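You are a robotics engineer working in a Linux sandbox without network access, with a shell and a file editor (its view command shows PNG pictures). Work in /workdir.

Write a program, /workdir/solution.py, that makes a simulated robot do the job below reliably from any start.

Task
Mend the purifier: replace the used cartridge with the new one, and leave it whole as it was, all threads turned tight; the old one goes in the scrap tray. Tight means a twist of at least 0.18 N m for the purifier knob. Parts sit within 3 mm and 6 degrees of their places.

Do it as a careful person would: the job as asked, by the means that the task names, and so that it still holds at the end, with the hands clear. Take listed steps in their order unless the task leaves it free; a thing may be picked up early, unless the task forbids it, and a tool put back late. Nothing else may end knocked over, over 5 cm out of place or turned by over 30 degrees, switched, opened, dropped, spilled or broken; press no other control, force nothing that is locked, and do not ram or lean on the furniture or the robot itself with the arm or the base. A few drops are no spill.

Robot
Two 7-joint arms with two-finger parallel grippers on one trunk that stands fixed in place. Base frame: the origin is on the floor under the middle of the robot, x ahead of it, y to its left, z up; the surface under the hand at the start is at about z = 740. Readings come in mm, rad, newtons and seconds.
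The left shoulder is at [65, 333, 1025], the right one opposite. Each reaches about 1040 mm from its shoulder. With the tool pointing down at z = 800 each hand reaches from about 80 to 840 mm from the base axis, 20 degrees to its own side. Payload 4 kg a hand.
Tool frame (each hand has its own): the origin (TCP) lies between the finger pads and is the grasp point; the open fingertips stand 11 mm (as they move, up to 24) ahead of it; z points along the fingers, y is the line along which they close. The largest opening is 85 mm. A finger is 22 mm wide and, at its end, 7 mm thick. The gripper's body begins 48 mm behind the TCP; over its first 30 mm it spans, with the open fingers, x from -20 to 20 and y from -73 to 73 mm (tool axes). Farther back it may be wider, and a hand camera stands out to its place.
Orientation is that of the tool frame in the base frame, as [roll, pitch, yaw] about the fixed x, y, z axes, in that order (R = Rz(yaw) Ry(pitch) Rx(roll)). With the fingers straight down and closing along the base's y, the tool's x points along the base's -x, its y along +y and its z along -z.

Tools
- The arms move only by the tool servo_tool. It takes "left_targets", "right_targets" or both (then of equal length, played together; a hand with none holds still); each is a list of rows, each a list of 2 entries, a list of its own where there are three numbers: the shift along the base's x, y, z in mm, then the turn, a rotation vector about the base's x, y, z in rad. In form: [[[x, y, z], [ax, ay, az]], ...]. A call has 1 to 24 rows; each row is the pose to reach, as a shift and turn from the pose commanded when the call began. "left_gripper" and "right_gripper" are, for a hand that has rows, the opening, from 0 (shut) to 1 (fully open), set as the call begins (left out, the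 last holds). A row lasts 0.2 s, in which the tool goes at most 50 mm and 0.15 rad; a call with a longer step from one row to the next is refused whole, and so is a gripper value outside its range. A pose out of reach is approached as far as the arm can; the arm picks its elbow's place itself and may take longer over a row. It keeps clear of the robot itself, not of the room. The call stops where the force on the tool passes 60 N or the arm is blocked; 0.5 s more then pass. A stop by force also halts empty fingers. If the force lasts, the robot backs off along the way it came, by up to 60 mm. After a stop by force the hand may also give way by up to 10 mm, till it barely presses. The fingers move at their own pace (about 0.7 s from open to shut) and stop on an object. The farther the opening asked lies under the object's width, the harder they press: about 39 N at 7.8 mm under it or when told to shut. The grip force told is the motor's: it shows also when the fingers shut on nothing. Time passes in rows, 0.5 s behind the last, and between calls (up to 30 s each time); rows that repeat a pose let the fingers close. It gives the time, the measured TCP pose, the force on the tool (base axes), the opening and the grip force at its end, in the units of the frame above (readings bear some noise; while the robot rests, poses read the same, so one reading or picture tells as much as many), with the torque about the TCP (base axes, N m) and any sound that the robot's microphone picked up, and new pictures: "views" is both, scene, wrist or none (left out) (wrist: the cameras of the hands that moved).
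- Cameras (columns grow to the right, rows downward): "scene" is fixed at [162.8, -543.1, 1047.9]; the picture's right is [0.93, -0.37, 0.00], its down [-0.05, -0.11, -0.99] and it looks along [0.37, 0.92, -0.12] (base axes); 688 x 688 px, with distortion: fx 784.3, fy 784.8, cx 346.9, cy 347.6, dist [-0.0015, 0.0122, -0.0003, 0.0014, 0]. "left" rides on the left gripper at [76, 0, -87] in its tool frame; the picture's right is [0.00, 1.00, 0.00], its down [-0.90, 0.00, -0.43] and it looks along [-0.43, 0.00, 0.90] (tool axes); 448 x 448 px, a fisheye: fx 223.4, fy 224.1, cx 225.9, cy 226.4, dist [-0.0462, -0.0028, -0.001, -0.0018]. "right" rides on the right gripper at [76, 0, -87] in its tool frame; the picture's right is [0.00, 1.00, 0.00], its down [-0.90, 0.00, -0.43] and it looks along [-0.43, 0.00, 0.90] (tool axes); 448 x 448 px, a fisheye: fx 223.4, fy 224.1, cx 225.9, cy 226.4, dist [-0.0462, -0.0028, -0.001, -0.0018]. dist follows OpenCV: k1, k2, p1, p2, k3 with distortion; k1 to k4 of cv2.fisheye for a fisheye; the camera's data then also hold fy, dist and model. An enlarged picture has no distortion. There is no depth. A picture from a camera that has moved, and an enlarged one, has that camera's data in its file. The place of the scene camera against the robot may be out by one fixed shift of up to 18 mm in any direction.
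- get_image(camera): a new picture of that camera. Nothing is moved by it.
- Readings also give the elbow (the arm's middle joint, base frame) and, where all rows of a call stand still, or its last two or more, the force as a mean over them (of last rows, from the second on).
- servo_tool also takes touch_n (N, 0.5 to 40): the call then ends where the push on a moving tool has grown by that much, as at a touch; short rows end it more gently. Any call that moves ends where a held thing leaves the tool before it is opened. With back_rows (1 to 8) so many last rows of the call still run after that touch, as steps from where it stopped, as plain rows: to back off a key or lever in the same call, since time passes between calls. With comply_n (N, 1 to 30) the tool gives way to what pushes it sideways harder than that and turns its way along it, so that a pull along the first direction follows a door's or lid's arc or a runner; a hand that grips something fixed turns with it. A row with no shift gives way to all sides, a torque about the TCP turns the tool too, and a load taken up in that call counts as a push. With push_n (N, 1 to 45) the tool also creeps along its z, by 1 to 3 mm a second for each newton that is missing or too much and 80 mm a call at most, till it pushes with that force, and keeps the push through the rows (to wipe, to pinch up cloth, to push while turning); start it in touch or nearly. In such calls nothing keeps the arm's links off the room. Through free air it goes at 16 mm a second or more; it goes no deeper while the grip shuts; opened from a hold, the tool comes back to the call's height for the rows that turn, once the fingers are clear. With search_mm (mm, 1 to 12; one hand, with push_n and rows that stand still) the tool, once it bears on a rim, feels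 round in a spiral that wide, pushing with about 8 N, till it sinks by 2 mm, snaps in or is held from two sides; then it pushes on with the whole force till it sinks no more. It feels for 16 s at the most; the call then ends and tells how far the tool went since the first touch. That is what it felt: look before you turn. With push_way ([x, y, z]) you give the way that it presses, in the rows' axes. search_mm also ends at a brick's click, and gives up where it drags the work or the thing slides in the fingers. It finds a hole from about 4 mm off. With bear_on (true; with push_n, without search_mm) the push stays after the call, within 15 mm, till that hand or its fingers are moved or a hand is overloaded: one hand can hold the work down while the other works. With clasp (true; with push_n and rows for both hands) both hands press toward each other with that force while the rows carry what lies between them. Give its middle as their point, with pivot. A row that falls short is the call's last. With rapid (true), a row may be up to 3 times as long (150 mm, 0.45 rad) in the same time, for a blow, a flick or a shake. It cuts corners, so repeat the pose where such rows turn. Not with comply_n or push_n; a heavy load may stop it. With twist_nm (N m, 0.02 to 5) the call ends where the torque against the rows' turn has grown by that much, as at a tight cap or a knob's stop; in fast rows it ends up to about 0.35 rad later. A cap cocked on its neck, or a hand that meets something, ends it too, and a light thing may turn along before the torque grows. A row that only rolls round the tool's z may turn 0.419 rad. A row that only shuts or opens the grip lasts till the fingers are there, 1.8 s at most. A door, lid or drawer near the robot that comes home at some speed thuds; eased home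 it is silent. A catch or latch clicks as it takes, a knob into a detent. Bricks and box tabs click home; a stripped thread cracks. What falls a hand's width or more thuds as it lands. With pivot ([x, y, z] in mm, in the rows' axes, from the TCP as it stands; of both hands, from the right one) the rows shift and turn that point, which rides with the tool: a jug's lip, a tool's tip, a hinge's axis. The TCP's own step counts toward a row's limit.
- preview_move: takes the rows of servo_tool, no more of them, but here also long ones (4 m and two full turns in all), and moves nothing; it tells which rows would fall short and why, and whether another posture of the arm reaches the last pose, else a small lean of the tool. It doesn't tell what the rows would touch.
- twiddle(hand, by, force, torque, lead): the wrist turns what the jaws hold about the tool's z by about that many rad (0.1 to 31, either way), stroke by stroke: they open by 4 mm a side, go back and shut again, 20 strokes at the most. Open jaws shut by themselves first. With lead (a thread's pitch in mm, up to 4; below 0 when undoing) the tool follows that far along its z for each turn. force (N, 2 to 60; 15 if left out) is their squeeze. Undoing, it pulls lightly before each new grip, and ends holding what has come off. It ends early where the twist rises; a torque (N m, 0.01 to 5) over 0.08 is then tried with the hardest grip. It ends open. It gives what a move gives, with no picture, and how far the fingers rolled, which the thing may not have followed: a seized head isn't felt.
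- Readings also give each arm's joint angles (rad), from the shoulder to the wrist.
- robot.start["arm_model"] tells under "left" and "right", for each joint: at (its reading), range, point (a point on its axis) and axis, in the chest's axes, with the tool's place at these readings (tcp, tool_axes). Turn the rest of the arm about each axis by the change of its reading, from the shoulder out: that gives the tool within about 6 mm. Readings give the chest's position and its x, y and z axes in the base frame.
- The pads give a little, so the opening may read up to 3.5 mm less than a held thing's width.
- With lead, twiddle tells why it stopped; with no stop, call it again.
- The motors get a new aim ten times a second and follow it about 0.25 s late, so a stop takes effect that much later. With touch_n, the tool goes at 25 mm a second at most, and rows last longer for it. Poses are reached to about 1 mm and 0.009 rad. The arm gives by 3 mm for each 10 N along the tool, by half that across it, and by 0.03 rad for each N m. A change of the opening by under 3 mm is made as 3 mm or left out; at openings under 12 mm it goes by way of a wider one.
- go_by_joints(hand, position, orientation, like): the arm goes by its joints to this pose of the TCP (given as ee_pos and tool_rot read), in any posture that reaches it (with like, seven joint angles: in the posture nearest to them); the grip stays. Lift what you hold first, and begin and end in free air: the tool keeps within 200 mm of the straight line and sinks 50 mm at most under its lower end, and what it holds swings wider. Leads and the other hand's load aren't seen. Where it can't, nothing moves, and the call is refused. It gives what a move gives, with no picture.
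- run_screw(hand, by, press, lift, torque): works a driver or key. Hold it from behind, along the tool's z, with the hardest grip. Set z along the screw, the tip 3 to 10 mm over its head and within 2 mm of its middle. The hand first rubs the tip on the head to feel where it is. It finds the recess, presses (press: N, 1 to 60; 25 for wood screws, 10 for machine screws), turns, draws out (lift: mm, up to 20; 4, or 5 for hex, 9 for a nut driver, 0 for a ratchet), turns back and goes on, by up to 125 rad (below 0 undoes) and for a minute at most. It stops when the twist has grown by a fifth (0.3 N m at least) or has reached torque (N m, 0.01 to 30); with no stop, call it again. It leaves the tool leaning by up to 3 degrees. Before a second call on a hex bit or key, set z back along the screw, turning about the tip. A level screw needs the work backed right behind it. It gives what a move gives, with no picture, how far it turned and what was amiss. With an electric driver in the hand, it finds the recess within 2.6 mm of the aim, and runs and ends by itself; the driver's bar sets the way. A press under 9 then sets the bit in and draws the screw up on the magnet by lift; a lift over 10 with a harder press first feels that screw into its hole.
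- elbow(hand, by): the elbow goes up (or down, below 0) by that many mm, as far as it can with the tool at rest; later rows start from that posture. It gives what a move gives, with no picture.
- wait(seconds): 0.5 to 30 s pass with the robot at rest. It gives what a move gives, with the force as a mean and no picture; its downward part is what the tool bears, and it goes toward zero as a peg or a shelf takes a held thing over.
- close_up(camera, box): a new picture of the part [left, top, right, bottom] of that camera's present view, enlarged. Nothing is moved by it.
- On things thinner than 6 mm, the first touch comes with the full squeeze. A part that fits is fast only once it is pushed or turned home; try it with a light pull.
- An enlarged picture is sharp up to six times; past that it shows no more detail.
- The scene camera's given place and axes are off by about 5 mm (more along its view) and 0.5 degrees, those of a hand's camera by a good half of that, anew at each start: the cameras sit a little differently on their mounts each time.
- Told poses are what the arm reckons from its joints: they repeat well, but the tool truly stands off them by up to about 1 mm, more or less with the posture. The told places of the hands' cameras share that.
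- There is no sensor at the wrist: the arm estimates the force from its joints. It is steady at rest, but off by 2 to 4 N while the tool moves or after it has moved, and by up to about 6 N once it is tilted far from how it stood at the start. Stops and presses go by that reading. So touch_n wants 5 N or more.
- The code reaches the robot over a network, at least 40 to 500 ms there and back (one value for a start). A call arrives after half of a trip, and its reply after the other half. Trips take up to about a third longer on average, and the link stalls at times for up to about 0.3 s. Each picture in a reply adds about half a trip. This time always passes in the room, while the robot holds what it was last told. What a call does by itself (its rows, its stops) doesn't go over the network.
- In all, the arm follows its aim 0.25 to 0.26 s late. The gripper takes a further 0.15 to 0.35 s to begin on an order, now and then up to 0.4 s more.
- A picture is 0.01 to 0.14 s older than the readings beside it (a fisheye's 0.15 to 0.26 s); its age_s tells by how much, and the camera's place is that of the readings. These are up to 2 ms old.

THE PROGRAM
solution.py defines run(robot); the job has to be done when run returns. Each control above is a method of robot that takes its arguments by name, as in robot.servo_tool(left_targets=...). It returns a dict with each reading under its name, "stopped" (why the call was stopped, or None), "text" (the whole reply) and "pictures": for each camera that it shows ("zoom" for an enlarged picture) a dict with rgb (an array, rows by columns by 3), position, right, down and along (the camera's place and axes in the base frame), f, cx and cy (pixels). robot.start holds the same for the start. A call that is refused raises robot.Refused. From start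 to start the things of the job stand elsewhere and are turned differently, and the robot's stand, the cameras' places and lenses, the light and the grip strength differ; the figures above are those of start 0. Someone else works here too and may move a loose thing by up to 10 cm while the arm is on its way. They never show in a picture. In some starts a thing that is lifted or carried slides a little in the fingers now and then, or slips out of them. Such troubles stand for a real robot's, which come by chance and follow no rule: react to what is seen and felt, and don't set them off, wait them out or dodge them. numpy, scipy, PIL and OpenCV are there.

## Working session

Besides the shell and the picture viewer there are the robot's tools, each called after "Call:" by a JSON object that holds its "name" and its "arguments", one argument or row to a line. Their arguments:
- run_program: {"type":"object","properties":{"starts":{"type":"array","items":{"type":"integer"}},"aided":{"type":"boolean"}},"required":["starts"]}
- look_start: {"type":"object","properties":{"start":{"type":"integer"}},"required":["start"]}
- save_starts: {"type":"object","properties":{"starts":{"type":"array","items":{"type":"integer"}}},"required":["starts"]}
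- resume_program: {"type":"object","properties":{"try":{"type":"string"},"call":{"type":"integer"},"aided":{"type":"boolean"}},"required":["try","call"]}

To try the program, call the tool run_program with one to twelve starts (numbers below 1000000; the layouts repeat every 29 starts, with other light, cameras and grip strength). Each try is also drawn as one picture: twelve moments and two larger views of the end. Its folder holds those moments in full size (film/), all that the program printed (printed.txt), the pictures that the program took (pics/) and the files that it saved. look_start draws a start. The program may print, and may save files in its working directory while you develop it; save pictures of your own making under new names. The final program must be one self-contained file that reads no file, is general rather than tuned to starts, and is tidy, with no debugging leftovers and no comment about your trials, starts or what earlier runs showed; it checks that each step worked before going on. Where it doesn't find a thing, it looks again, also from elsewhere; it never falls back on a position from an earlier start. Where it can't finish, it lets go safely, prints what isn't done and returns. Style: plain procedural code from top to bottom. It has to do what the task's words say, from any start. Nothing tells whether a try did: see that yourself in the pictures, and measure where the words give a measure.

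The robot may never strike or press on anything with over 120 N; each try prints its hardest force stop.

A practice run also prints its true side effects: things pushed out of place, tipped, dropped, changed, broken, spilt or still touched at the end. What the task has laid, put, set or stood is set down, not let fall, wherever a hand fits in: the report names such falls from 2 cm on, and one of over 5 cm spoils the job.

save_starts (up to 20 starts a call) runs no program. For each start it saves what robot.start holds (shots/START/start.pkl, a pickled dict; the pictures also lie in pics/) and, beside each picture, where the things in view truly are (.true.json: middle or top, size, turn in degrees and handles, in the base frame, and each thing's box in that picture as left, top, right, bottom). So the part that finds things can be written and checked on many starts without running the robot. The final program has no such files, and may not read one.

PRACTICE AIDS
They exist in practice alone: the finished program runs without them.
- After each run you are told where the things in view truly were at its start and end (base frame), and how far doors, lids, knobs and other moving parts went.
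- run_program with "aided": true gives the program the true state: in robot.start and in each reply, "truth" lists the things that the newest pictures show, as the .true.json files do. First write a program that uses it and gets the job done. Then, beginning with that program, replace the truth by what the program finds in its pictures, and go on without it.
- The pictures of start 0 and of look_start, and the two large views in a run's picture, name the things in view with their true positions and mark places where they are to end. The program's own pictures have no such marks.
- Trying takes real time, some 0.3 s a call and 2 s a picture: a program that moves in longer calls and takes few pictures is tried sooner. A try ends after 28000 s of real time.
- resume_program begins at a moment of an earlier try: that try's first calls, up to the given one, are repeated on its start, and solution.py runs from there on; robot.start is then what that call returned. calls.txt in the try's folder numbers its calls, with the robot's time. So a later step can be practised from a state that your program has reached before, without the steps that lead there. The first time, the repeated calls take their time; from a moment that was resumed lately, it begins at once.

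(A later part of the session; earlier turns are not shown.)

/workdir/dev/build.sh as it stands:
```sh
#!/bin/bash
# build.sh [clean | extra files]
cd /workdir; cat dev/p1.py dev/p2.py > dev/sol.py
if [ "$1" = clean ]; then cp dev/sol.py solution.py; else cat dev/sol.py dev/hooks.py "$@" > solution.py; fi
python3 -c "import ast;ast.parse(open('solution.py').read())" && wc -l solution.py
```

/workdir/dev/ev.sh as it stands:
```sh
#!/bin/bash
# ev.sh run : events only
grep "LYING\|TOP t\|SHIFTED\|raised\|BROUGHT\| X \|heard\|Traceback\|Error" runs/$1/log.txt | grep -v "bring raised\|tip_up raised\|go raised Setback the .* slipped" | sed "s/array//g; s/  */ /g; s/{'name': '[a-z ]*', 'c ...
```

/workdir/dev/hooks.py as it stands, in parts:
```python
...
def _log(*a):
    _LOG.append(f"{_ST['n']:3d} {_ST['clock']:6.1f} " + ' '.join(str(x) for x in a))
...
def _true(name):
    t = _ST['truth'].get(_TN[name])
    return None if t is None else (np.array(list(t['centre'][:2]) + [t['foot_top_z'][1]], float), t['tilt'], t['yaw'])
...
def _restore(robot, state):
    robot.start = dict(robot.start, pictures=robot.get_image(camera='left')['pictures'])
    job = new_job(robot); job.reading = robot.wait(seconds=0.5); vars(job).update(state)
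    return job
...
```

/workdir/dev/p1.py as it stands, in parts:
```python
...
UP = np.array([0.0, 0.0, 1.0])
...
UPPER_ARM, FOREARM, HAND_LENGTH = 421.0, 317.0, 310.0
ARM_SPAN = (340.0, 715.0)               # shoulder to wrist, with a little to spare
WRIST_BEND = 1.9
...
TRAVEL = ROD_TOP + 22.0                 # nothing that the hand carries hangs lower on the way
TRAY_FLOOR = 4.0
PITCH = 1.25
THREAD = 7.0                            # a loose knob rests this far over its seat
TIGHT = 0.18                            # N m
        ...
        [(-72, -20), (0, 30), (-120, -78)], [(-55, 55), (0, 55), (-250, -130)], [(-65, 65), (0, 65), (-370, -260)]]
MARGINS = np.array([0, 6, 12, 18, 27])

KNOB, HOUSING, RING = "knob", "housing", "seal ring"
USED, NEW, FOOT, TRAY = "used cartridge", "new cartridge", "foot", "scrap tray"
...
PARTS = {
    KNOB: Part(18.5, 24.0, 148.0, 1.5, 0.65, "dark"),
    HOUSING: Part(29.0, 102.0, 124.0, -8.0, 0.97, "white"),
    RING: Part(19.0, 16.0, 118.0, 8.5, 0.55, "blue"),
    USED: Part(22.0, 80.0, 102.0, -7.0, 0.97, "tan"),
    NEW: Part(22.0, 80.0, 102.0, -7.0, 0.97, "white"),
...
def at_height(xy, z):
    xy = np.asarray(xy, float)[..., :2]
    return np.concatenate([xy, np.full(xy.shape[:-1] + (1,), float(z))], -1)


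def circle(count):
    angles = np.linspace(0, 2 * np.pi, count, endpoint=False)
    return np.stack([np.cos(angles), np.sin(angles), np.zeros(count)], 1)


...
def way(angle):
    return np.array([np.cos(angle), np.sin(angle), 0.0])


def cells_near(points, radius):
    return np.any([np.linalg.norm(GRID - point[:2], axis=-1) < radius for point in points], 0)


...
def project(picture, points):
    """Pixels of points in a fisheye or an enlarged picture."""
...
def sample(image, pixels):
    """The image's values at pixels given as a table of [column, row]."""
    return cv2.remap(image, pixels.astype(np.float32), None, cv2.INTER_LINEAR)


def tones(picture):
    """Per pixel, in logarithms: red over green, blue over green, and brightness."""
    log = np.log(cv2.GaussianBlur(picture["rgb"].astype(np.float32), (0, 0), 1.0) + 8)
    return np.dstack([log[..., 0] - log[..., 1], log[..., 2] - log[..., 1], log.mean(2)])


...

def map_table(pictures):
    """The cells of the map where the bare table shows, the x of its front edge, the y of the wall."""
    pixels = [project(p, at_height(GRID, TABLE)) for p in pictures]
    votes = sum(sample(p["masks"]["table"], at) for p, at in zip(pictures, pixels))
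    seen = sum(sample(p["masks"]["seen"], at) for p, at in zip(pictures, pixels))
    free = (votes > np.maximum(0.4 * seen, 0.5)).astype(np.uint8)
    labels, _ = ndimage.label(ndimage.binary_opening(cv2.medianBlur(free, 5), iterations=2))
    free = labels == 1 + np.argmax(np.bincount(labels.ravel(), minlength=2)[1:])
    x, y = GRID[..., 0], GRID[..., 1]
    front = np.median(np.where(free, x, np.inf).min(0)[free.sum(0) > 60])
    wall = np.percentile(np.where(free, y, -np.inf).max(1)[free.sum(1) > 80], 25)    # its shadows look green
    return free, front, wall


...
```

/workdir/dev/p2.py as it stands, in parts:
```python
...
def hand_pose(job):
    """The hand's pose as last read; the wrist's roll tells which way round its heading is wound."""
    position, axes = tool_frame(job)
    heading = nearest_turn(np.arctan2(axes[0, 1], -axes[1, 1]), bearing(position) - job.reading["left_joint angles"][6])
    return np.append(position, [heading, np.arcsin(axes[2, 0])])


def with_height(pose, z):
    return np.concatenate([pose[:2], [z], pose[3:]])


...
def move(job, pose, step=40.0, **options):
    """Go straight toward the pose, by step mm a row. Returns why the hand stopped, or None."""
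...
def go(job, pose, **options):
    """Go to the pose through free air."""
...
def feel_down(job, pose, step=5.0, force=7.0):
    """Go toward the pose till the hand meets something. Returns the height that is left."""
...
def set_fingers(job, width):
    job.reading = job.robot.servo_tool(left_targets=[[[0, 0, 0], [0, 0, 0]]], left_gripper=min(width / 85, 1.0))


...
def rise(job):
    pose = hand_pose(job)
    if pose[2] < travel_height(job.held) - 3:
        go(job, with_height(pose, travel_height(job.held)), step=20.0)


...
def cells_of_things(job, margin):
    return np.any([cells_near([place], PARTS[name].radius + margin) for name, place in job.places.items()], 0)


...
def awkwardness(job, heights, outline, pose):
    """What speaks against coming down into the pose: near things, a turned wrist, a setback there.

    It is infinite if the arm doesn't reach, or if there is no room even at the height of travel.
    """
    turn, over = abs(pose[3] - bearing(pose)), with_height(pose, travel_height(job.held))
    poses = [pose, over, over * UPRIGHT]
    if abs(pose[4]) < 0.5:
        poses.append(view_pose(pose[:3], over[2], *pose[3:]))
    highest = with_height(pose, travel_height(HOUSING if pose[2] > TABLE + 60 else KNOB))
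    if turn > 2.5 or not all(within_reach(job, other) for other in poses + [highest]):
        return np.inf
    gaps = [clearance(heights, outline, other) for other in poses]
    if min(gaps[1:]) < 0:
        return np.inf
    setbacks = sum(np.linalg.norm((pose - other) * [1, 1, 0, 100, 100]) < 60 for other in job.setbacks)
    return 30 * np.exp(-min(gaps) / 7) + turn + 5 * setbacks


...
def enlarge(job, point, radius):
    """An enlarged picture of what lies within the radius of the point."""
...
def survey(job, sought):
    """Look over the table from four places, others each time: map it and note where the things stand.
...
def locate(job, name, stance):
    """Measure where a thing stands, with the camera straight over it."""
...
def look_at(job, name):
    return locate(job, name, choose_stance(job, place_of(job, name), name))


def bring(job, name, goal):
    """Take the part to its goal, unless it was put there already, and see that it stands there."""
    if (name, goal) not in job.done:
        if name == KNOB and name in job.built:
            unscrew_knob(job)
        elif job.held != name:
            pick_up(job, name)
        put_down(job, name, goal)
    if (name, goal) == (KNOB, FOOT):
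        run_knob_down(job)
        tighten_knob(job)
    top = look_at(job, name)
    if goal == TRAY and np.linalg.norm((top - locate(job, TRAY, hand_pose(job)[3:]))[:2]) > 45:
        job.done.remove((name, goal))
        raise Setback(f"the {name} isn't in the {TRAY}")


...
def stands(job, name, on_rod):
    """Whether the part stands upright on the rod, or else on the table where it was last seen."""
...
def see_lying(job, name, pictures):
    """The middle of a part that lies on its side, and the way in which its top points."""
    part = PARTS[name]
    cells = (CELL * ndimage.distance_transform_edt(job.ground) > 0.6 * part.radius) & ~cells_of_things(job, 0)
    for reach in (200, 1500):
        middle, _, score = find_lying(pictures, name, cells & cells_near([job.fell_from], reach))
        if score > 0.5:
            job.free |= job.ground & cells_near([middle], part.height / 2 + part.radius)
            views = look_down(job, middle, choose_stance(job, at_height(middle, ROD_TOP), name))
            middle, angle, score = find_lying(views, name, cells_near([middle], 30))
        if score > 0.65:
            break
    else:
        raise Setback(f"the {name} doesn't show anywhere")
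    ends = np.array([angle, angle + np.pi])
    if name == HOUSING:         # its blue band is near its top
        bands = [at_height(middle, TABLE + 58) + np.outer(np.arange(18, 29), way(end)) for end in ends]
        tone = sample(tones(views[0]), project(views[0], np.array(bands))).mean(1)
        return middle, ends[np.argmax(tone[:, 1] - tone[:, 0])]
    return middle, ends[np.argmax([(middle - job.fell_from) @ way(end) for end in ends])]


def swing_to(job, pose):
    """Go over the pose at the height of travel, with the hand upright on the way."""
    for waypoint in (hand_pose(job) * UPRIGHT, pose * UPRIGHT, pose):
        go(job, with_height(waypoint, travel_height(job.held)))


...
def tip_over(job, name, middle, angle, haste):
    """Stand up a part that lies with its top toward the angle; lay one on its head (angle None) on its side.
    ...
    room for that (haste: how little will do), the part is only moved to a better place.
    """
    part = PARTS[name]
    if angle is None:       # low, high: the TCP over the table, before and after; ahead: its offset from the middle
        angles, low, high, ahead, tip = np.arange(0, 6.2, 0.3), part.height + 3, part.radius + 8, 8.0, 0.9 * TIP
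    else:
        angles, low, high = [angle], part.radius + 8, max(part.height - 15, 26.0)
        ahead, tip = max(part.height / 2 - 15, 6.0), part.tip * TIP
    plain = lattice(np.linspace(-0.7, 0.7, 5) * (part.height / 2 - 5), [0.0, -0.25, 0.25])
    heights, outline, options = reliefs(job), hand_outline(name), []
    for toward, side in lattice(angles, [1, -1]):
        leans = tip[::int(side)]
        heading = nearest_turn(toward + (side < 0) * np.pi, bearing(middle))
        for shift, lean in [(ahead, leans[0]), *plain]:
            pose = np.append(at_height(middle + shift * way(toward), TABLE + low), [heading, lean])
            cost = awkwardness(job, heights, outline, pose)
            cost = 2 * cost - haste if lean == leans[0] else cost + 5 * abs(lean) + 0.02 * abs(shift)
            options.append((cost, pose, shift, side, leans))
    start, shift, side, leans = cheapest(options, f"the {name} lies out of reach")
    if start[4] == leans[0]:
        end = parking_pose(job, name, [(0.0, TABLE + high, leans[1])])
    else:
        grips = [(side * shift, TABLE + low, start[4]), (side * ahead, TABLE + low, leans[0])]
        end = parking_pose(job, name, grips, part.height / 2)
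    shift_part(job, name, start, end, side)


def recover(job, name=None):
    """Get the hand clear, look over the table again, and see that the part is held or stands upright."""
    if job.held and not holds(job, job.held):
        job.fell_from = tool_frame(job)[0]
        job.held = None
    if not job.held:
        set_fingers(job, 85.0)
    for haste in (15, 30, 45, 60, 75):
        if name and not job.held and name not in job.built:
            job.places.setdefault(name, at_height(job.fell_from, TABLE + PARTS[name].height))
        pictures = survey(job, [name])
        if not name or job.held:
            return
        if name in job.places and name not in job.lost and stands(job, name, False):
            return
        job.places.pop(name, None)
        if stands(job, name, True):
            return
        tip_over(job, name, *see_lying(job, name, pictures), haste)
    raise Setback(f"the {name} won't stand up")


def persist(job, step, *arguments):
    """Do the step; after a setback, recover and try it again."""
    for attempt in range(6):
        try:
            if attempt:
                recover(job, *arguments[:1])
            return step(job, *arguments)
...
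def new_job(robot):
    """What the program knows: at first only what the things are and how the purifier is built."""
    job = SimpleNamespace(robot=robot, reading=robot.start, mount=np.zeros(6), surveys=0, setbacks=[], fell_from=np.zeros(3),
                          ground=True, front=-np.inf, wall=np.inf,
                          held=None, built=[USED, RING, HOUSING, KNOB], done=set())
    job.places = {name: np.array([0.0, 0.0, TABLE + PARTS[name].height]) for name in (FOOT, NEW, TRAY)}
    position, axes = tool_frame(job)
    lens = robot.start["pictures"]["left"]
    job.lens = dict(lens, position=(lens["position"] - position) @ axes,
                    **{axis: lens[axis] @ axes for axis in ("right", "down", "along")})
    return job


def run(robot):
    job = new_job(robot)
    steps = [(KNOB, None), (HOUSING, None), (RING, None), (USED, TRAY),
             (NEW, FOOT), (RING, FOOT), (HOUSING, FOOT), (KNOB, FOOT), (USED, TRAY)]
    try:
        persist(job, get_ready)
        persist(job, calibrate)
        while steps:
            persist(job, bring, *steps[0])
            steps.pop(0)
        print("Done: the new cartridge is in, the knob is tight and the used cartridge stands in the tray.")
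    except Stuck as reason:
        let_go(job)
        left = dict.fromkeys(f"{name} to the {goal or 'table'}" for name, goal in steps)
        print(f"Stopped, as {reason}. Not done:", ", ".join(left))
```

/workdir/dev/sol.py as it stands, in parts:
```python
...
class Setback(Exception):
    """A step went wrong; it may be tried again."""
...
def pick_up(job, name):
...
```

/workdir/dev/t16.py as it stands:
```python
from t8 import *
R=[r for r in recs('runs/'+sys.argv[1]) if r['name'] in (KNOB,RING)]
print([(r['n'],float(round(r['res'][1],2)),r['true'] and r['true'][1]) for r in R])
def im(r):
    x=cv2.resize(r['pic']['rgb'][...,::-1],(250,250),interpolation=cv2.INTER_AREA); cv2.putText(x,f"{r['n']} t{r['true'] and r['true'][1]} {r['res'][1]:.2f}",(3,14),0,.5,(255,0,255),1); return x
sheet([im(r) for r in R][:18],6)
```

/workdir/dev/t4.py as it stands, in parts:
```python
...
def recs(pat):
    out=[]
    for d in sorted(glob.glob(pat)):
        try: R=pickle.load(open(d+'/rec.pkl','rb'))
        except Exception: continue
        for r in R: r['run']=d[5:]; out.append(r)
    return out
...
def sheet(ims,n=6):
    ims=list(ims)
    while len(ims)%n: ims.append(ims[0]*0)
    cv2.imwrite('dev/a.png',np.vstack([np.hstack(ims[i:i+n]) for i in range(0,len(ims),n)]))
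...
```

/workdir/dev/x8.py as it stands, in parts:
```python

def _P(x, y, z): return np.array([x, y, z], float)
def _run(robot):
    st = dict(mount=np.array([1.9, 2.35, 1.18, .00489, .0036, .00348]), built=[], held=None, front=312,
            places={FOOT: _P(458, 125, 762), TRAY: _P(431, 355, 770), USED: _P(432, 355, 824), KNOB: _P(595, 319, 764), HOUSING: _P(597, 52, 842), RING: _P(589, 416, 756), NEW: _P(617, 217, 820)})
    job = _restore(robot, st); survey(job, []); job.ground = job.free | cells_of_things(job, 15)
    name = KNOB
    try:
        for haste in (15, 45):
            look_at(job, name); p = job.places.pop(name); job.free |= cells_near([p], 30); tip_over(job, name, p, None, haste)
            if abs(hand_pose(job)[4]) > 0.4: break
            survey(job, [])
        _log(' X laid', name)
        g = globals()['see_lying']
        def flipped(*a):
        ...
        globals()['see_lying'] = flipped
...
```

Call:
{"name": "resume_program", "arguments": {
  "try": "018_start38",
  "call": 127
}}

```text
start 38: the program ran to its end; ended at 429 s after 21 calls; force stops 0; side effects: none; picture: runs/035_start38/film.png
truly, at the start (base frame, mm): purifier foot middle [470.0, 113.0, 808.0], turned -108.0 degrees; new cartridge middle [617.0, 217.0, 780.0], turned -111.0 degrees; purifier housing middle [458.0, 125.0, 813.0], turned -108.0 degrees; purifier knob middle [458.0, 125.0, 876.0], turned -108.0 degrees; scrap tray top [430.0, 354.0, 744.0], turned -64.0 degrees; water basin middle [447.0, -65.0, 760.0], turned -90.0 degrees; battery middle [557.0, -160.0, 765.0], turned -90.0 degrees; battery cover middle [492.0, -195.0, 755.0], turned -90.0 degrees; water pump middle [397.0, -195.0, 766.0], turned -90.0 degrees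; noodle strainer middle [619.0, -65.0, 761.0], turned -90.0 degrees; battery middle [557.0, -230.0, 765.0], turned -90.0 degrees; scrap tray middle [430.0, 354.0, 755.0], turned -64.0 degrees; dipping cup middle [632.0, -168.0, 762.0], turned -90.0 degrees; pump spout middle [628.0, -237.0, 753.0], turned 80.0 degrees
truly, at the end (base frame, mm): purifier foot middle [470.0, 113.0, 808.0], turned -108.0 degrees; new cartridge middle [617.0, 217.0, 780.0], turned -111.0 degrees; seal ring middle [589.0, 416.0, 748.0], turned -42.0 degrees; purifier housing middle [597.0, 52.0, 791.0], turned -114.0 degrees; purifier knob middle [595.0, 319.0, 752.0], turned 41.0 degrees; used cartridge middle [432.0, 355.0, 784.0], turned -72.0 degrees; scrap tray top [430.0, 354.0, 744.0], turned -64.0 degrees; scrap tray middle [430.0, 354.0, 755.0], turned -64.0 degrees; water basin middle [447.0, -65.0, 760.0], turned -90.0 degrees; water pump middle [397.0, -195.0, 766.0], turned -90.0 degrees; battery cover middle [492.0, -195.0, 755.0], turned -90.0 degrees; battery middle [557.0, -230.0, 765.0], turned -90.0 degrees; leaflet middle [761.0, 215.0, 873.0], turned -91.0 degrees; battery middle [557.0, -160.0, 765.0], turned -90.0 degrees; noodle strainer middle [619.0, -65.0, 761.0], turned -90.0 degrees; pump spout middle [628.0, -237.0, 753.0], turned 80.0 degrees
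['stopped', 'text', 'clock', 'left_ee_pos', 'left_tool_rot', 'left_force', 'left_torque', 'left_gripper_width', 'left_gripper_force', 'left_joint angles', 'left_elbow', 'right_ee_pos', 'right_tool_rot', 'right_force', 'right_torque', 'right_gripper_width', 'right_gripper_force', 'right_joint angles', 'right_elbow', 'chest position', 'chest axes', 'taken', 'pictures', 'arm_model']
350 250 0 0 span 301 every row is in reach
330 333 0 0 span 270 every row is in reach
330 333 1.5 0 span 270 every row is in reach
330 333 -1.5 0 span 270 every row is in reach
300 333 0 0 span 240 every row is in reach
350 250 0 0.3 span 214 left hand would fall short: row 8 (row 8: joint 4 at its end (1 is at the shoulder); short by 20.0 mm and 0.035 rad; no clear posture reaches the last pose from here; it 
350 250 0 0.6 span 138 left hand would fall short: row 5, 6, 7, 8 (row 5: joint 4 at its end (1 is at the shoulder); short by 21.0 mm and 0.087 rad; no clear posture reaches the last pose from 
400 300 0 0.8 span 125 left hand would fall short: row 5, 6, 7, 8 (row 5: joint 4 at its end (1 is at the shoulder); short by 20.0 mm and 0.105 rad; no clear posture reaches the last pose from 
350 250 1.2 0.5 span 320 every row is in reach
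```

```bash
cd /workdir; python3 - <<'E'
s=open('dev/p2.py').read()
s=s.replace('''            cost = 2 * cost - haste if lean == leans[0] else cost + 5 * abs(lean) + 0.02 * abs(shift)
            options.append((cost, pose, shift, side, leans))
''','''            if cost < CRAMPED:
                cost = 2 * cost - haste if lean == leans[0] else cost + 5 * abs(lean) + 0.02 * abs(shift)
                options.append((cost, pose, shift, side, leans))
''').replace('[0.0, -0.25, 0.25])','[0.0, -0.25, 0.25, -0.5, 0.5])').replace("return 30 * np.exp(-min(gaps) / 7)","return CRAMPED * np.exp(-min(gaps) / 7)")
open('dev/p2.py','w').write(s)
s=open('dev/p1.py').read()
s=s.replace('ARM_SPAN = (340.0, 715.0)','ARM_SPAN = (265.0, 715.0)').replace('MARGINS = np.array([0, 6, 12, 18, 27])\n','MARGINS = np.array([0, 6, 12, 18, 27])\nCRAMPED = 30.0                          # the awkwardness of a pose in which the hand would just touch a thing\n')
open('dev/p1.py','w').write(s)
E
dev/build.sh dev/x8.py
```

```text
1221 solution.py
```

Call:
{"name": "resume_program", "arguments": {
  "try": "018_start38",
  "call": 127,
  "aided": true
}}

```text
start 38: the program ran to its end; ended at 717 s after 164 calls; force stops 0; side effects: none; picture: runs/036_start38/film.png
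truly, at the start (base frame, mm): purifier foot middle [470.0, 113.0, 808.0], turned -108.0 degrees; new cartridge middle [617.0, 217.0, 780.0], turned -111.0 degrees; purifier housing middle [458.0, 125.0, 813.0], turned -108.0 degrees; purifier knob middle [458.0, 125.0, 876.0], turned -108.0 degrees; scrap tray top [430.0, 354.0, 744.0], turned -64.0 degrees; water basin middle [447.0, -65.0, 760.0], turned -90.0 degrees; battery middle [557.0, -160.0, 765.0], turned -90.0 degrees; battery cover middle [492.0, -195.0, 755.0], turned -90.0 degrees; water pump middle [397.0, -195.0, 766.0], turned -90.0 degrees; noodle strainer middle [619.0, -65.0, 761.0], turned -90.0 degrees; battery middle [557.0, -230.0, 765.0], turned -90.0 degrees; scrap tray middle [430.0, 354.0, 755.0], turned -64.0 degrees; dipping cup middle [632.0, -168.0, 762.0], turned -90.0 degrees; pump spout middle [628.0, -237.0, 753.0], turned 80.0 degrees
truly, at the end (base frame, mm): purifier foot middle [470.0, 113.0, 808.0], turned -108.0 degrees; new cartridge middle [617.0, 217.0, 780.0], turned -111.0 degrees; seal ring middle [589.0, 416.0, 748.0], turned -42.0 degrees; purifier housing middle [597.0, 52.0, 791.0], turned -114.0 degrees; purifier knob middle [587.0, 319.0, 752.0], turned -25.0 degrees; used cartridge middle [432.0, 355.0, 784.0], turned -72.0 degrees; scrap tray top [430.0, 354.0, 744.0], turned -64.0 degrees; leaflet middle [761.0, 215.0, 873.0], turned -91.0 degrees; scrap tray middle [430.0, 354.0, 755.0], turned -64.0 degrees; water pump middle [397.0, -195.0, 766.0], turned -90.0 degrees; battery cover middle [492.0, -195.0, 755.0], turned -90.0 degrees; battery middle [557.0, -230.0, 765.0], turned -90.0 degrees; battery middle [557.0, -160.0, 765.0], turned -90.0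 degrees; noodle strainer middle [619.0, -65.0, 761.0], turned -90.0 degrees; water basin middle [447.0, -65.0, 760.0], turned -90.0 degrees; pump spout middle [628.0, -237.0, 753.0], turned 80.0 degrees
```

```bash
cd /workdir; dev/ev.sh 036_start38 | head -40; grep -c "elbow" runs/036_start38/log.txt; grep -c leant runs/036_start38/log.txt; python3 dev/t16.py 036_start38
```

```text
 31 463.4 SHIFTED knob [590.06 320.65 767. -0.28 0.25] [370.25 218.79 767. 0.25 0.25]
 61 533.2 SHIFTED knob [369.74 213.76 767. 0.76 0.78] [357. 244. 766.5 -2.1 -0.63]
 61 533.2 X laid knob
 80 557.6 locate raised Setback the knob doesn't show where it was
 82 561.7 locate raised Setback the knob doesn't show where it was
 82 561.7 LYING knob [381.77 249.95 758.5 ] 43 0.82  [382.0, 243.0, 758.0], 'yaw': 149.0, 'tilt': 90
 84 564.3 LYING knob [382.25 244.02 758.5 ] 60 1.04  [382.0, 243.0, 758.0], 'yaw': 149.0, 'tilt': 90
 84 564.3 TOP toward 60
102 614.1 SHIFTED knob [379.77 239.79 766.5 -2.1 0. ] [559.84 252.21 766.5 -0.16 0. ]
120 629.6 locate raised Setback the knob doesn't show where it was
122 632.1 locate raised Setback the knob doesn't show where it was
122 632.1 LYING knob [553.91 246.57 758.5 ] -18 0.80  [555.0, 247.0, 758.0], 'yaw': -100.0, 'tilt': 90
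124 634.9 LYING knob [554.41 248.15 758.5 ] -11 0.95  [555.0, 247.0, 758.0], 'yaw': -100.0, 'tilt': 90
124 634.9 TOP toward 169
144 685.4 SHIFTED knob [548.51 249.26 766.5 -0.19 0.57] [591. 316. 766. 2.37 -0.45]
156 702.2 X recovered knob (([587., 319., 764.]), 180, -25.0)
1
0
[(14, 1.0, 0), (43, 0.99, 0), (74, 0.42, 90), (77, 0.36, 90), (80, 0.39, 90), (114, 0.35, 90), (117, 0.28, 90), (120, 0.35, 90), (156, 1.0, 180), (159, 1.0, 180), (163, 0.9, 180)]
```

View /workdir/dev/a.png

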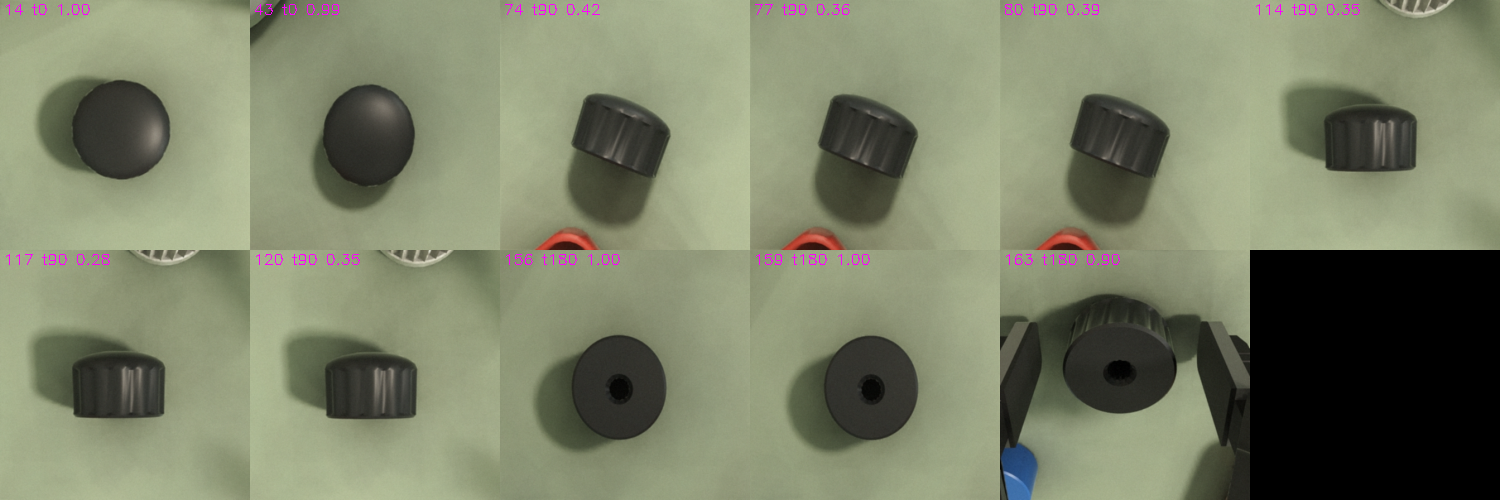

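```bash
cd /workdir; python3 - <<'E'
s=open('dev/p1.py').read()
s=s.replace('''def map_table(pictures):''','''def top_end(picture, name, middle, ends):
    """Toward which of the two ends the top of the lying housing or knob is."""
    if name == HOUSING:         # its blue band is near its top
        bands = [middle + PARTS[name].radius * UP + np.outer(np.arange(18, 29), way(end)) for end in ends]
        tone = sample(tones(picture), project(picture, np.array(bands))).mean(1)
        return ends[np.argmax(tone[:, 1] - tone[:, 0])]
    lines = [middle + aside * way(end + np.pi / 2) + np.outer(np.arange(4, 19, 0.25), way(end))
             for end in ends for aside in (-14, 0, 14)]
    edges = np.argmax(np.diff(sample(tones(picture), project(picture, np.array(lines)))[..., 2]), 1)
    return ends[np.argmax(edges.reshape(2, 3) @ [-1, 2, -1])]      # the knob's dome bulges


def shows_hole(picture, top):
    """Whether the knob's threaded hole faces up."""
    circles = np.stack([top + radius * circle(16) for radius in (2, 8)])
    middle, around = sample(tones(picture), project(picture, circles))[..., 2]
    return middle.mean() < around.min() - 0.2


def map_table(pictures):''')
open('dev/p1.py','w').write(s)
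E
dev/build.sh >/dev/null; cat > dev/t23.py <<'E'
from t8 import *
import glob
res=[]
for d in sorted(glob.glob('runs/0[1-3][0-9]_*')):
    try: R=recs(d)
    except Exception: continue
    for r in R:
        if r['name']==KNOB and not r['held'] and r['true'] and r['true'][1] in (0,180) and r['res'][1]>.55:
            p=r['pic']; top=r['top']+r['axes']@r['res'][0][:3]
            if np.linalg.norm((p['position']-top)[:2])>25: continue
            m,a=sample(tones(p),project(p,np.stack([top+k*circle(16) for k in (2,8)])))[...,2]
            res.append((r['true'][1],m.mean()-a.min(),np.exp(a.mean())-8))
        if r['name']==KNOB and r['true'] and r['true'][1]==90:
            t,_,yaw=r['true']; ends=np.radians([yaw-90,yaw+90]); out=[]
            for dx,dy,da in ((0,0,0),(2,0,.1),(-2,0,-.1),(0,2,.15),(0,-2,-.15)):
                out.append(int(round((top_end(r['pic'],KNOB,at_height(t+[dx,dy,0],758.5),ends+da)-da-ends[0])/np.pi)))
            print(d[5:],r['n'],yaw,out)
res=np.array(res)
for t in (0,180): s=res[res[:,0]==t]; print(t,len(s),s[:,1].min().round(2),s[:,1].max().round(2),s[:,2].min().round(),s[:,2].max().round())
E
python3 dev/t23.py
```

```text
Traceback (most recent call last):
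  File "/workdir/dev/t23.py", line 9, in <module>
    p=r['pic']; top=r['top']+r['axes']@r['res'][0][:3]
      ~^^^^^^^
KeyError: 'pic'
```

```bash
cd /workdir; cat dev/t8.py | head -30; sed -i "s/if r\['name'\]==KNOB and not/if 'pic' not in r: continue\n        if r['name']==KNOB and not/" dev/t23.py; python3 dev/t23.py
```

```text
from t4 import *
TN={KNOB:'purifier knob',HOUSING:'purifier housing',RING:'seal ring',USED:'used cartridge',NEW:'new cartridge',TRAY:'scrap tray'}
def fish(pat):
    for d in sorted(glob.glob(pat)):
        try: F=pickle.load(open(d+'/fish.pkl','rb'))
        except Exception: continue
        for f in F:
            if f['tint'] is None: continue
            f['run']=d[5:]; yield f
def show(pic):
    m=pic['masks']; im=np.zeros(pic['rgb'].shape,'u1')
    for k,c in (('seen',(90,0,90)),('table',(0,140,0)),('dark',(50,50,50)),('white',(255,255,255)),('blue',(255,80,0)),('tan',(0,170,230)),('red',(0,0,255))): im[m[k]>0]=c
    return im
if __name__=='__main__':
  acc={}; ims=[]; got=set()
  for f in fish(sys.argv[1]):
    cam=f['shot'][0]['position']
    if abs(f['tcp'][0][2]-1060)<3: continue
    name=min(f['places'],key=lambda n:np.linalg.norm(f['places'][n][:2]-cam[:2])+(n==TRAY)*8)
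    if np.linalg.norm(f['places'][name][:2]-cam[:2])>12: continue
    job=SimpleNamespace(**f); pic=with_masks(job,*f['shot']); L=looks_of(job,name)
    xy,s=best_match([pic],L,f['places'][name],40); key=(name,f['built'][-1] if name==FOOT and f['built'] else '')
    parts=[match([pic],[(l[0],l[1],1.0,l[3])],f['places'][name][None])[0]/1.05 for l in L]
    acc.setdefault(key,[]).append([s,np.linalg.norm(xy-f['places'][name][:2])]+parts)
    if s<.85 and (f['run'],key) not in got: got.add((f['run'],key)); ims+=[cv2.resize(x[30:260,110:340],(300,300)) for x in (pic['rgb'][...,::-1],show(pic))]
  for k,v in acc.items(): v=np.array(v); print(k,len(v),'min %.2f'%v[:,0].min(),'off %.1f'%v[:,1].max(),v[:,2:].min(0))
  if ims: sheet(ims[:12])
030_start38 75 153.0 [0, 0, 0, 0, 0]
030_start38 78 153.0 [0, 0, 0, 0, 0]
030_start38 81 153.0 [0, 0, 0, 0, 0]
030_start38 115 -126.0 [1, 1, 1, 1, 1]
030_start38 118 -126.0 [1, 1, 1, 1, 1]
030_start38 121 -126.0 [1, 1, 1, 1, 1]
031_start38 74 152.0 [0, 0, 0, 0, 0]
031_start38 77 152.0 [0, 0, 0, 0, 0]
031_start38 80 152.0 [0, 0, 0, 0, 1]
031_start38 114 -132.0 [1, 1, 1, 1, 1]
031_start38 117 -132.0 [1, 1, 1, 1, 1]
031_start38 120 -132.0 [1, 1, 1, 1, 1]
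034_start38 74 160.0 [0, 1, 0, 0, 0]
034_start38 77 160.0 [0, 1, 0, 0, 0]
034_start38 80 160.0 [0, 1, 0, 0, 0]
036_start38 74 149.0 [0, 0, 0, 0, 0]
036_start38 77 149.0 [0, 0, 0, 0, 0]
036_start38 80 149.0 [0, 0, 0, 0, 0]
036_start38 114 -100.0 [1, 1, 1, 1, 1]
036_start38 117 -100.0 [1, 1, 1, 1, 1]
036_start38 120 -100.0 [1, 1, 1, 1, 1]
0 247 0.03 0.26 35.0 74.0
180 2 -1.29 -1.25 46.0 49.0
```

```bash
cd /workdir; cat > dev/t24.py <<'E'
from t8 import *
ims=[]
for r in recs('runs/036_start38'):
    if r['n'] in (74,114):
        t,_,yaw=r['true']; ends=np.radians([yaw-90,yaw+90]); p=r['pic']; middle=at_height(t,758.5)
        lines=np.array([middle + aside * way(end + np.pi / 2) + np.outer(np.arange(4, 19, 0.25), way(end)) for end in ends for aside in (-14, 0, 14)])
        px=project(p,lines); e=np.argmax(np.diff(sample(tones(p),px)[...,2]),1); print(t,p['position'],4+e/4)
        im=np.ascontiguousarray(p['rgb'][...,::-1])
        for k,(l,i) in enumerate(zip(px,e)):
            cv2.line(im,tuple(l[0].astype(int)),tuple(l[-1].astype(int)),(0,255,0) if k<3 else (255,0,0),1); cv2.circle(im,tuple(l[i].astype(int)),3,(0,0,255),1)
        ims.append(im)
sheet(ims,2)
E
python3 dev/t24.py
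```

```text
[382. 243. 784.] [ 384.72  251.23 1011.85] [11.5  11.75 11.5  10.25  7.   10.25]
[555. 247. 783.] [ 554.99  246.97 1011.06] [12.   12.25 11.75 10.25 11.5   9.25]
```

View /workdir/dev/a.png

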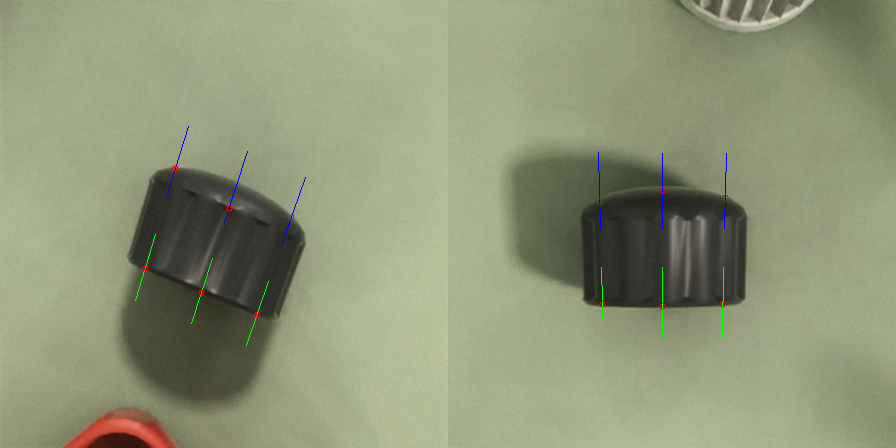

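```bash
cd /workdir; python3 - <<'E'
s=open('dev/p1.py').read()
s=s.replace('''    edges = np.argmax(np.diff(sample(tones(picture), project(picture, np.array(lines)))[..., 2]), 1)
''','''    like_table = sample(tones(picture), project(picture, np.array(lines))) @ [-2, -4, 1]
    edges = np.argmax(ndimage.gaussian_filter1d(like_table, 3.0, order=1), 1)
''')
open('dev/p1.py','w').write(s)
E
dev/build.sh >/dev/null; python3 dev/t23.py
```

```text
030_start38 75 153.0 [1, 1, 1, 1, 1]
030_start38 78 153.0 [1, 1, 1, 1, 1]
030_start38 81 153.0 [1, 1, 1, 1, 1]
030_start38 115 -126.0 [1, 1, 1, 1, 1]
030_start38 118 -126.0 [1, 1, 1, 1, 1]
030_start38 121 -126.0 [1, 1, 1, 1, 1]
031_start38 74 152.0 [1, 1, 1, 1, 1]
031_start38 77 152.0 [1, 1, 1, 1, 1]
031_start38 80 152.0 [1, 1, 1, 1, 1]
031_start38 114 -132.0 [1, 1, 1, 1, 1]
031_start38 117 -132.0 [1, 1, 1, 1, 1]
031_start38 120 -132.0 [1, 1, 1, 1, 1]
034_start38 74 160.0 [1, 1, 1, 1, 1]
034_start38 77 160.0 [1, 1, 1, 1, 1]
034_start38 80 160.0 [1, 1, 1, 1, 1]
036_start38 74 149.0 [1, 1, 1, 1, 1]
036_start38 77 149.0 [1, 1, 1, 1, 1]
036_start38 80 149.0 [1, 1, 1, 1, 1]
036_start38 114 -100.0 [1, 1, 1, 1, 1]
036_start38 117 -100.0 [1, 1, 1, 1, 1]
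036_start38 120 -100.0 [1, 1, 1, 1, 1]
0 247 0.03 0.26 35.0 74.0
180 2 -1.29 -1.25 46.0 49.0
```

```bash
cd /workdir; python3 - <<'E'
s=open('dev/p2.py').read()
old=s[s.index("    ends = np.array([angle, angle + np.pi])\n"):s.index("def swing_to")]
new='''    ends = np.array([angle, angle + np.pi])
    if name in (HOUSING, KNOB):
        return middle, top_end(enlarge(job, middle, part.height / 2 + 24), name, middle, ends)
    return middle, ends[np.argmax([(middle - job.fell_from) @ way(end) for end in ends])]


'''
s=s.replace(old,new)
s=s.replace('''    for reach in (200, 1500):
        middle, _, score''','''    if name == USED:
        cells |= cells_near([job.places[TRAY]], IN_TRAY)
    for reach in (200, 1500):
        middle, _, score''')
s=s.replace('''        if name in job.places and name not in job.lost and stands(job, name, False):
            return
        job.places.pop(name, None)
        if stands(job, name, True):
            return
        tip_over(job, name, *see_lying(job, name, pictures), haste)
''','''        if name in job.places and name not in job.lost and stands(job, name, False):
            middle, angle = job.places[name], None
            if name != KNOB or not shows_hole(enlarge(job, middle, 30), middle):
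                return
            job.free |= job.ground & cells_near([job.places.pop(name)], 35)
        else:
            job.places.pop(name, None)
            if stands(job, name, True):
                return
            middle, angle = see_lying(job, name, pictures)
            if name == USED and in_tray(job, middle):
                job.fell_in_tray = True
                return
        tip_over(job, name, middle, angle, haste)
''')
s=s.replace('''def bring(job, name, goal):
    """Take the part to its goal, unless it was put there already, and see that it stands there."""
''','''def in_tray(job, point):
    return np.linalg.norm((point - locate(job, TRAY, hand_pose(job)[3:]))[:2]) < IN_TRAY


def bring(job, name, goal):
    """Take the part to its goal, unless it was put there already, and see that it stands there."""
    if goal == TRAY and job.fell_in_tray:
        return
''')
s=s.replace("if goal == TRAY and np.linalg.norm((top - locate(job, TRAY, hand_pose(job)[3:]))[:2]) > 45:","if goal == TRAY and not in_tray(job, top):")
s=s.replace('''    job = SimpleNamespace(robot=robot, reading=robot.start, mount=np.zeros(6), surveys=0, setbacks=[], fell_from=np.zeros(3),
                          ground=True, front=-np.inf, wall=np.inf,
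                          held=None, built=[USED, RING, HOUSING, KNOB], done=set())
''','''    job = SimpleNamespace(robot=robot, reading=robot.start, mount=np.zeros(6),
                          surveys=0, ground=True, front=-np.inf, wall=np.inf,
                          held=None, built=[USED, RING, HOUSING, KNOB], done=set(),
                          setbacks=[], fell_from=np.zeros(3), fell_in_tray=False)
''')
s=s.replace("the used cartridge stands in the tray.","the used cartridge is in the tray.")
open('dev/p2.py','w').write(s)
s=open('dev/p1.py').read()
s=s.replace('TRAY_FLOOR = 4.0\n','TRAY_FLOOR = 4.0\nIN_TRAY = 45.0                          # a thing this near to the tray\'s middle is in it\n')
open('dev/p1.py','w').write(s)
E
tail -12 runs/036_start38/calls.txt | head -5; grep -n "^156 \|^157 " runs/036_start38/log.txt | head -3 | cut -c1-100
cat > dev/x9.py <<'E'

def _P(x, y, z): return np.array([x, y, z], float)
def _run(robot):
    st = dict(mount=np.array([1.9, 2.35, 1.18, .00489, .0036, .00348]), built=[], held=None, front=312, wall=544,
            places={FOOT: _P(458, 125, 762), TRAY: _P(431, 355, 770), USED: _P(432, 355, 824), KNOB: _P(587, 319, 764), HOUSING: _P(597, 52, 842), RING: _P(589, 416, 756), NEW: _P(617, 217, 820)})
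    job = _restore(robot, st); survey(job, []); job.ground = job.free | cells_of_things(job, 15)
    recover(job, KNOB); _log(' X ', _true(KNOB))
    top = look_at(job, USED)
    set_fingers(job, 0); h = np.radians(-64)
    p = np.append(at_height(top - 45 * way(h), 925), [h + np.pi / 2, 0]); go(job, p); feel_down(job, with_height(p, 828)); p[:2] += 75 * way(h)[:2]; move(job, with_height(p, 828), step=8); rise(job)
    job.done.add((USED, TRAY)); job.fell_from = top
    persist(job, bring, USED, TRAY); _log(' X ', _true(USED), job.fell_in_tray)
E
dev/build.sh dev/x9.py
```

```text
280 698.8 s get_image
281 702.2 s servo_tool
282 702.4 s get_image
283 702.7 s close_up
284 704.1 s servo_tool
201:156  702.2   fit knob  [-1.26  0.35 -7.66  0.  ] share 1.00 at [586.96 319.24 771.66] err (array
202:156  702.2 LOCATE knob [587.01 319.29 764.  ] true (array([587., 319., 764.]), 180, -25.0)
203:156  702.2  X recovered knob (array([587., 319., 764.]), 180, -25.0)
1248 solution.py
```

Call:
{"name": "resume_program", "arguments": {
  "try": "036_start38",
  "call": 291,
  "aided": true
}}

```text
start 38: the program ran to its end; ended at 1043 s after 184 calls; force stops 0; side effects: none; picture: runs/037_start38/film.png
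truly, at the start (base frame, mm): purifier foot middle [470.0, 113.0, 808.0], turned -108.0 degrees; new cartridge middle [617.0, 217.0, 780.0], turned -111.0 degrees; purifier housing middle [458.0, 125.0, 813.0], turned -108.0 degrees; purifier knob middle [458.0, 125.0, 876.0], turned -108.0 degrees; scrap tray top [430.0, 354.0, 744.0], turned -64.0 degrees; water basin middle [447.0, -65.0, 760.0], turned -90.0 degrees; battery middle [557.0, -160.0, 765.0], turned -90.0 degrees; battery cover middle [492.0, -195.0, 755.0], turned -90.0 degrees; water pump middle [397.0, -195.0, 766.0], turned -90.0 degrees; noodle strainer middle [619.0, -65.0, 761.0], turned -90.0 degrees; battery middle [557.0, -230.0, 765.0], turned -90.0 degrees; scrap tray middle [430.0, 354.0, 755.0], turned -64.0 degrees; dipping cup middle [632.0, -168.0, 762.0], turned -90.0 degrees; pump spout middle [628.0, -237.0, 753.0], turned 80.0 degrees
truly, at the end (base frame, mm): purifier foot middle [470.0, 113.0, 808.0], turned -108.0 degrees; new cartridge middle [617.0, 217.0, 780.0], turned -111.0 degrees; seal ring middle [589.0, 416.0, 748.0], turned -42.0 degrees; purifier housing middle [597.0, 52.0, 791.0], turned -114.0 degrees; purifier knob middle [599.0, 315.0, 752.0], turned 40.0 degrees; used cartridge middle [458.0, 298.0, 784.0], turned -79.0 degrees; scrap tray top [440.0, 334.0, 744.0], turned -64.0 degrees; scrap tray middle [440.0, 334.0, 755.0], turned -64.0 degrees; water pump middle [397.0, -195.0, 766.0], turned -90.0 degrees; battery cover middle [492.0, -195.0, 755.0], turned -90.0 degrees; battery middle [557.0, -230.0, 765.0], turned -90.0 degrees; leaflet middle [761.0, 215.0, 873.0], turned -91.0 degrees; battery middle [557.0, -160.0, 765.0], turned -90.0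 degrees; water basin middle [447.0, -65.0, 760.0], turned -90.0 degrees; pump spout middle [628.0, -237.0, 753.0], turned 80.0 degrees
```

```bash
cd /workdir; dev/ev.sh 037_start38 | head -40; grep -c "elbow" runs/037_start38/log.txt; grep -c leant runs/037_start38/log.txt
```

```text
 42 791.0 SHIFTED knob [583.29 321.74 767. -0.14 0.25] [355.13 242.41 767. 0.7 0.25]
 73 856.0 SHIFTED knob [350.86 237.98 767. 0.76 0.78] [366. 235. 766.5 -1.91 -0.63]
 91 877.6 locate raised Setback the knob doesn't show where it was
 93 881.7 locate raised Setback the knob doesn't show where it was
 93 881.7 LYING knob [376.72 243.06 758.5 ] 69 0.90  [374.0, 242.0, 758.0], 'yaw': 160.0, 'tilt': 90
 95 884.3 LYING knob [374.75 242.54 758.5 ] 68 1.04  [374.0, 242.0, 758.0], 'yaw': 160.0, 'tilt': 90
 96 884.3 TOP toward 68
113 933.6 SHIFTED knob [376.62 247.07 766.5 1.18 0.25] [379.41 222.13 766.5 0.45 0.25]
131 951.7 locate raised Setback the knob doesn't show where it was
133 955.6 locate raised Setback the knob doesn't show where it was
133 955.6 LYING knob [378.72 213.51 758.5 ] 9 0.87  [379.0, 209.0, 758.0], 'yaw': 117.0, 'tilt': 90
135 958.2 LYING knob [379.21 209.46 758.5 ] 29 1.04  [379.0, 209.0, 758.0], 'yaw': 117.0, 'tilt': 90
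136 958.2 TOP toward 29
154 1004.6 SHIFTED knob [384.47 212.34 766.5 0.5 -0.45] [594. 316. 766. -0.03 0.57]
167 1018.3 X (([599., 315., 764.]), 0, 40.0)
184 1042.3 BROUGHT used cartridge scrap tray {'used cartridge': (([458., 298., 824.]), 0, -79.0)
184 1042.3 X (([458., 298., 824.]), 0, -79.0) False
1
0
```

```bash
cd /workdir; cat > dev/x9.py <<'E'

def _P(x, y, z): return np.array([x, y, z], float)
def _run(robot):
    st = dict(mount=np.array([1.9, 2.35, 1.18, .00489, .0036, .00348]), built=[], held=None, front=312, wall=544,
            places={FOOT: _P(458, 125, 762), TRAY: _P(431, 355, 770), USED: _P(432, 355, 824), KNOB: _P(595, 319, 764), HOUSING: _P(597, 52, 842), RING: _P(589, 416, 756), NEW: _P(617, 217, 820)})
    job = _restore(robot, st); survey(job, []); job.ground = job.free | cells_of_things(job, 15)
    pick_up(job, USED); h = np.radians(116)
    p = np.append(at_height(_P(431, 355, 0) - 25 * way(h), 925), [h, 0]); go(job, p); p[4] = 0.8; go(job, p); feel_down(job, with_height(p, 815)); set_fingers(job, 70); job.fell_from = p[:3]
    job.held = None; rise(job)
    first = [1]
    def step(job, *a):
        if first and first.pop(): raise Setback('test')
        bring(job, *a)
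    persist(job, step, USED, TRAY); _log(' X ', _true(USED), job.fell_in_tray)
E
dev/build.sh dev/x9.py
```

```text
1250 solution.py
```

Call:
{"name": "resume_program", "arguments": {
  "try": "018_start38",
  "call": 127,
  "aided": true
}}

```text
start 38: the program ran to its end; ended at 472 s after 47 calls; force stops 0; side effects: none; picture: runs/038_start38/film.png
truly, at the start (base frame, mm): purifier foot middle [470.0, 113.0, 808.0], turned -108.0 degrees; new cartridge middle [617.0, 217.0, 780.0], turned -111.0 degrees; purifier housing middle [458.0, 125.0, 813.0], turned -108.0 degrees; purifier knob middle [458.0, 125.0, 876.0], turned -108.0 degrees; scrap tray top [430.0, 354.0, 744.0], turned -64.0 degrees; water basin middle [447.0, -65.0, 760.0], turned -90.0 degrees; battery middle [557.0, -160.0, 765.0], turned -90.0 degrees; battery cover middle [492.0, -195.0, 755.0], turned -90.0 degrees; water pump middle [397.0, -195.0, 766.0], turned -90.0 degrees; noodle strainer middle [619.0, -65.0, 761.0], turned -90.0 degrees; battery middle [557.0, -230.0, 765.0], turned -90.0 degrees; scrap tray middle [430.0, 354.0, 755.0], turned -64.0 degrees; dipping cup middle [632.0, -168.0, 762.0], turned -90.0 degrees; pump spout middle [628.0, -237.0, 753.0], turned 80.0 degrees
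truly, at the end (base frame, mm): purifier foot middle [470.0, 113.0, 808.0], turned -108.0 degrees; new cartridge middle [617.0, 217.0, 780.0], turned -111.0 degrees; seal ring middle [589.0, 416.0, 748.0], turned -42.0 degrees; purifier housing middle [597.0, 52.0, 791.0], turned -114.0 degrees; purifier knob middle [595.0, 319.0, 752.0], turned 41.0 degrees; used cartridge middle [430.0, 357.0, 766.0], turned 26.0 degrees; scrap tray top [431.0, 352.0, 744.0], turned -64.0 degrees; scrap tray middle [431.0, 352.0, 755.0], turned -64.0 degrees; water pump middle [397.0, -195.0, 766.0], turned -90.0 degrees; battery cover middle [492.0, -195.0, 755.0], turned -90.0 degrees; battery middle [557.0, -230.0, 765.0], turned -90.0 degrees; leaflet middle [761.0, 215.0, 873.0], turned -91.0 degrees; battery middle [557.0, -160.0, 765.0], turned -90.0 degrees; water basin middle [447.0, -65.0, 760.0], turned -90.0 degrees; pump spout middle [628.0, -237.0, 753.0], turned 80.0 degrees
Setback: test
```

```bash
cd /workdir; dev/ev.sh 038_start38 | head -40; grep -c leant runs/038_start38/log.txt
```

```text
 41 463.8 locate raised Setback the used cartridge doesn't show where it was
 43 467.0 locate raised Setback the used cartridge doesn't show where it was
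 43 467.0 LYING used cartridge [429.46 360.35 762. ] -65 1.02  [430.0, 357.0, 766.0], 'yaw': 26.0, 'tilt': 90
 45 470.2 LYING used cartridge [430.39 357.75 762. ] -64 1.05  [430.0, 357.0, 766.0], 'yaw': 26.0, 'tilt': 90
 45 470.2 TOP toward 116
 47 471.6 BROUGHT used cartridge scrap tray {'used cartridge': (([430., 357., 793.]), 90, 26.0)
 47 471.6 X (([430., 357., 793.]), 90, 26.0) True
0
```

```bash
cd /workdir; dev/build.sh
```

```text
1236 solution.py
```

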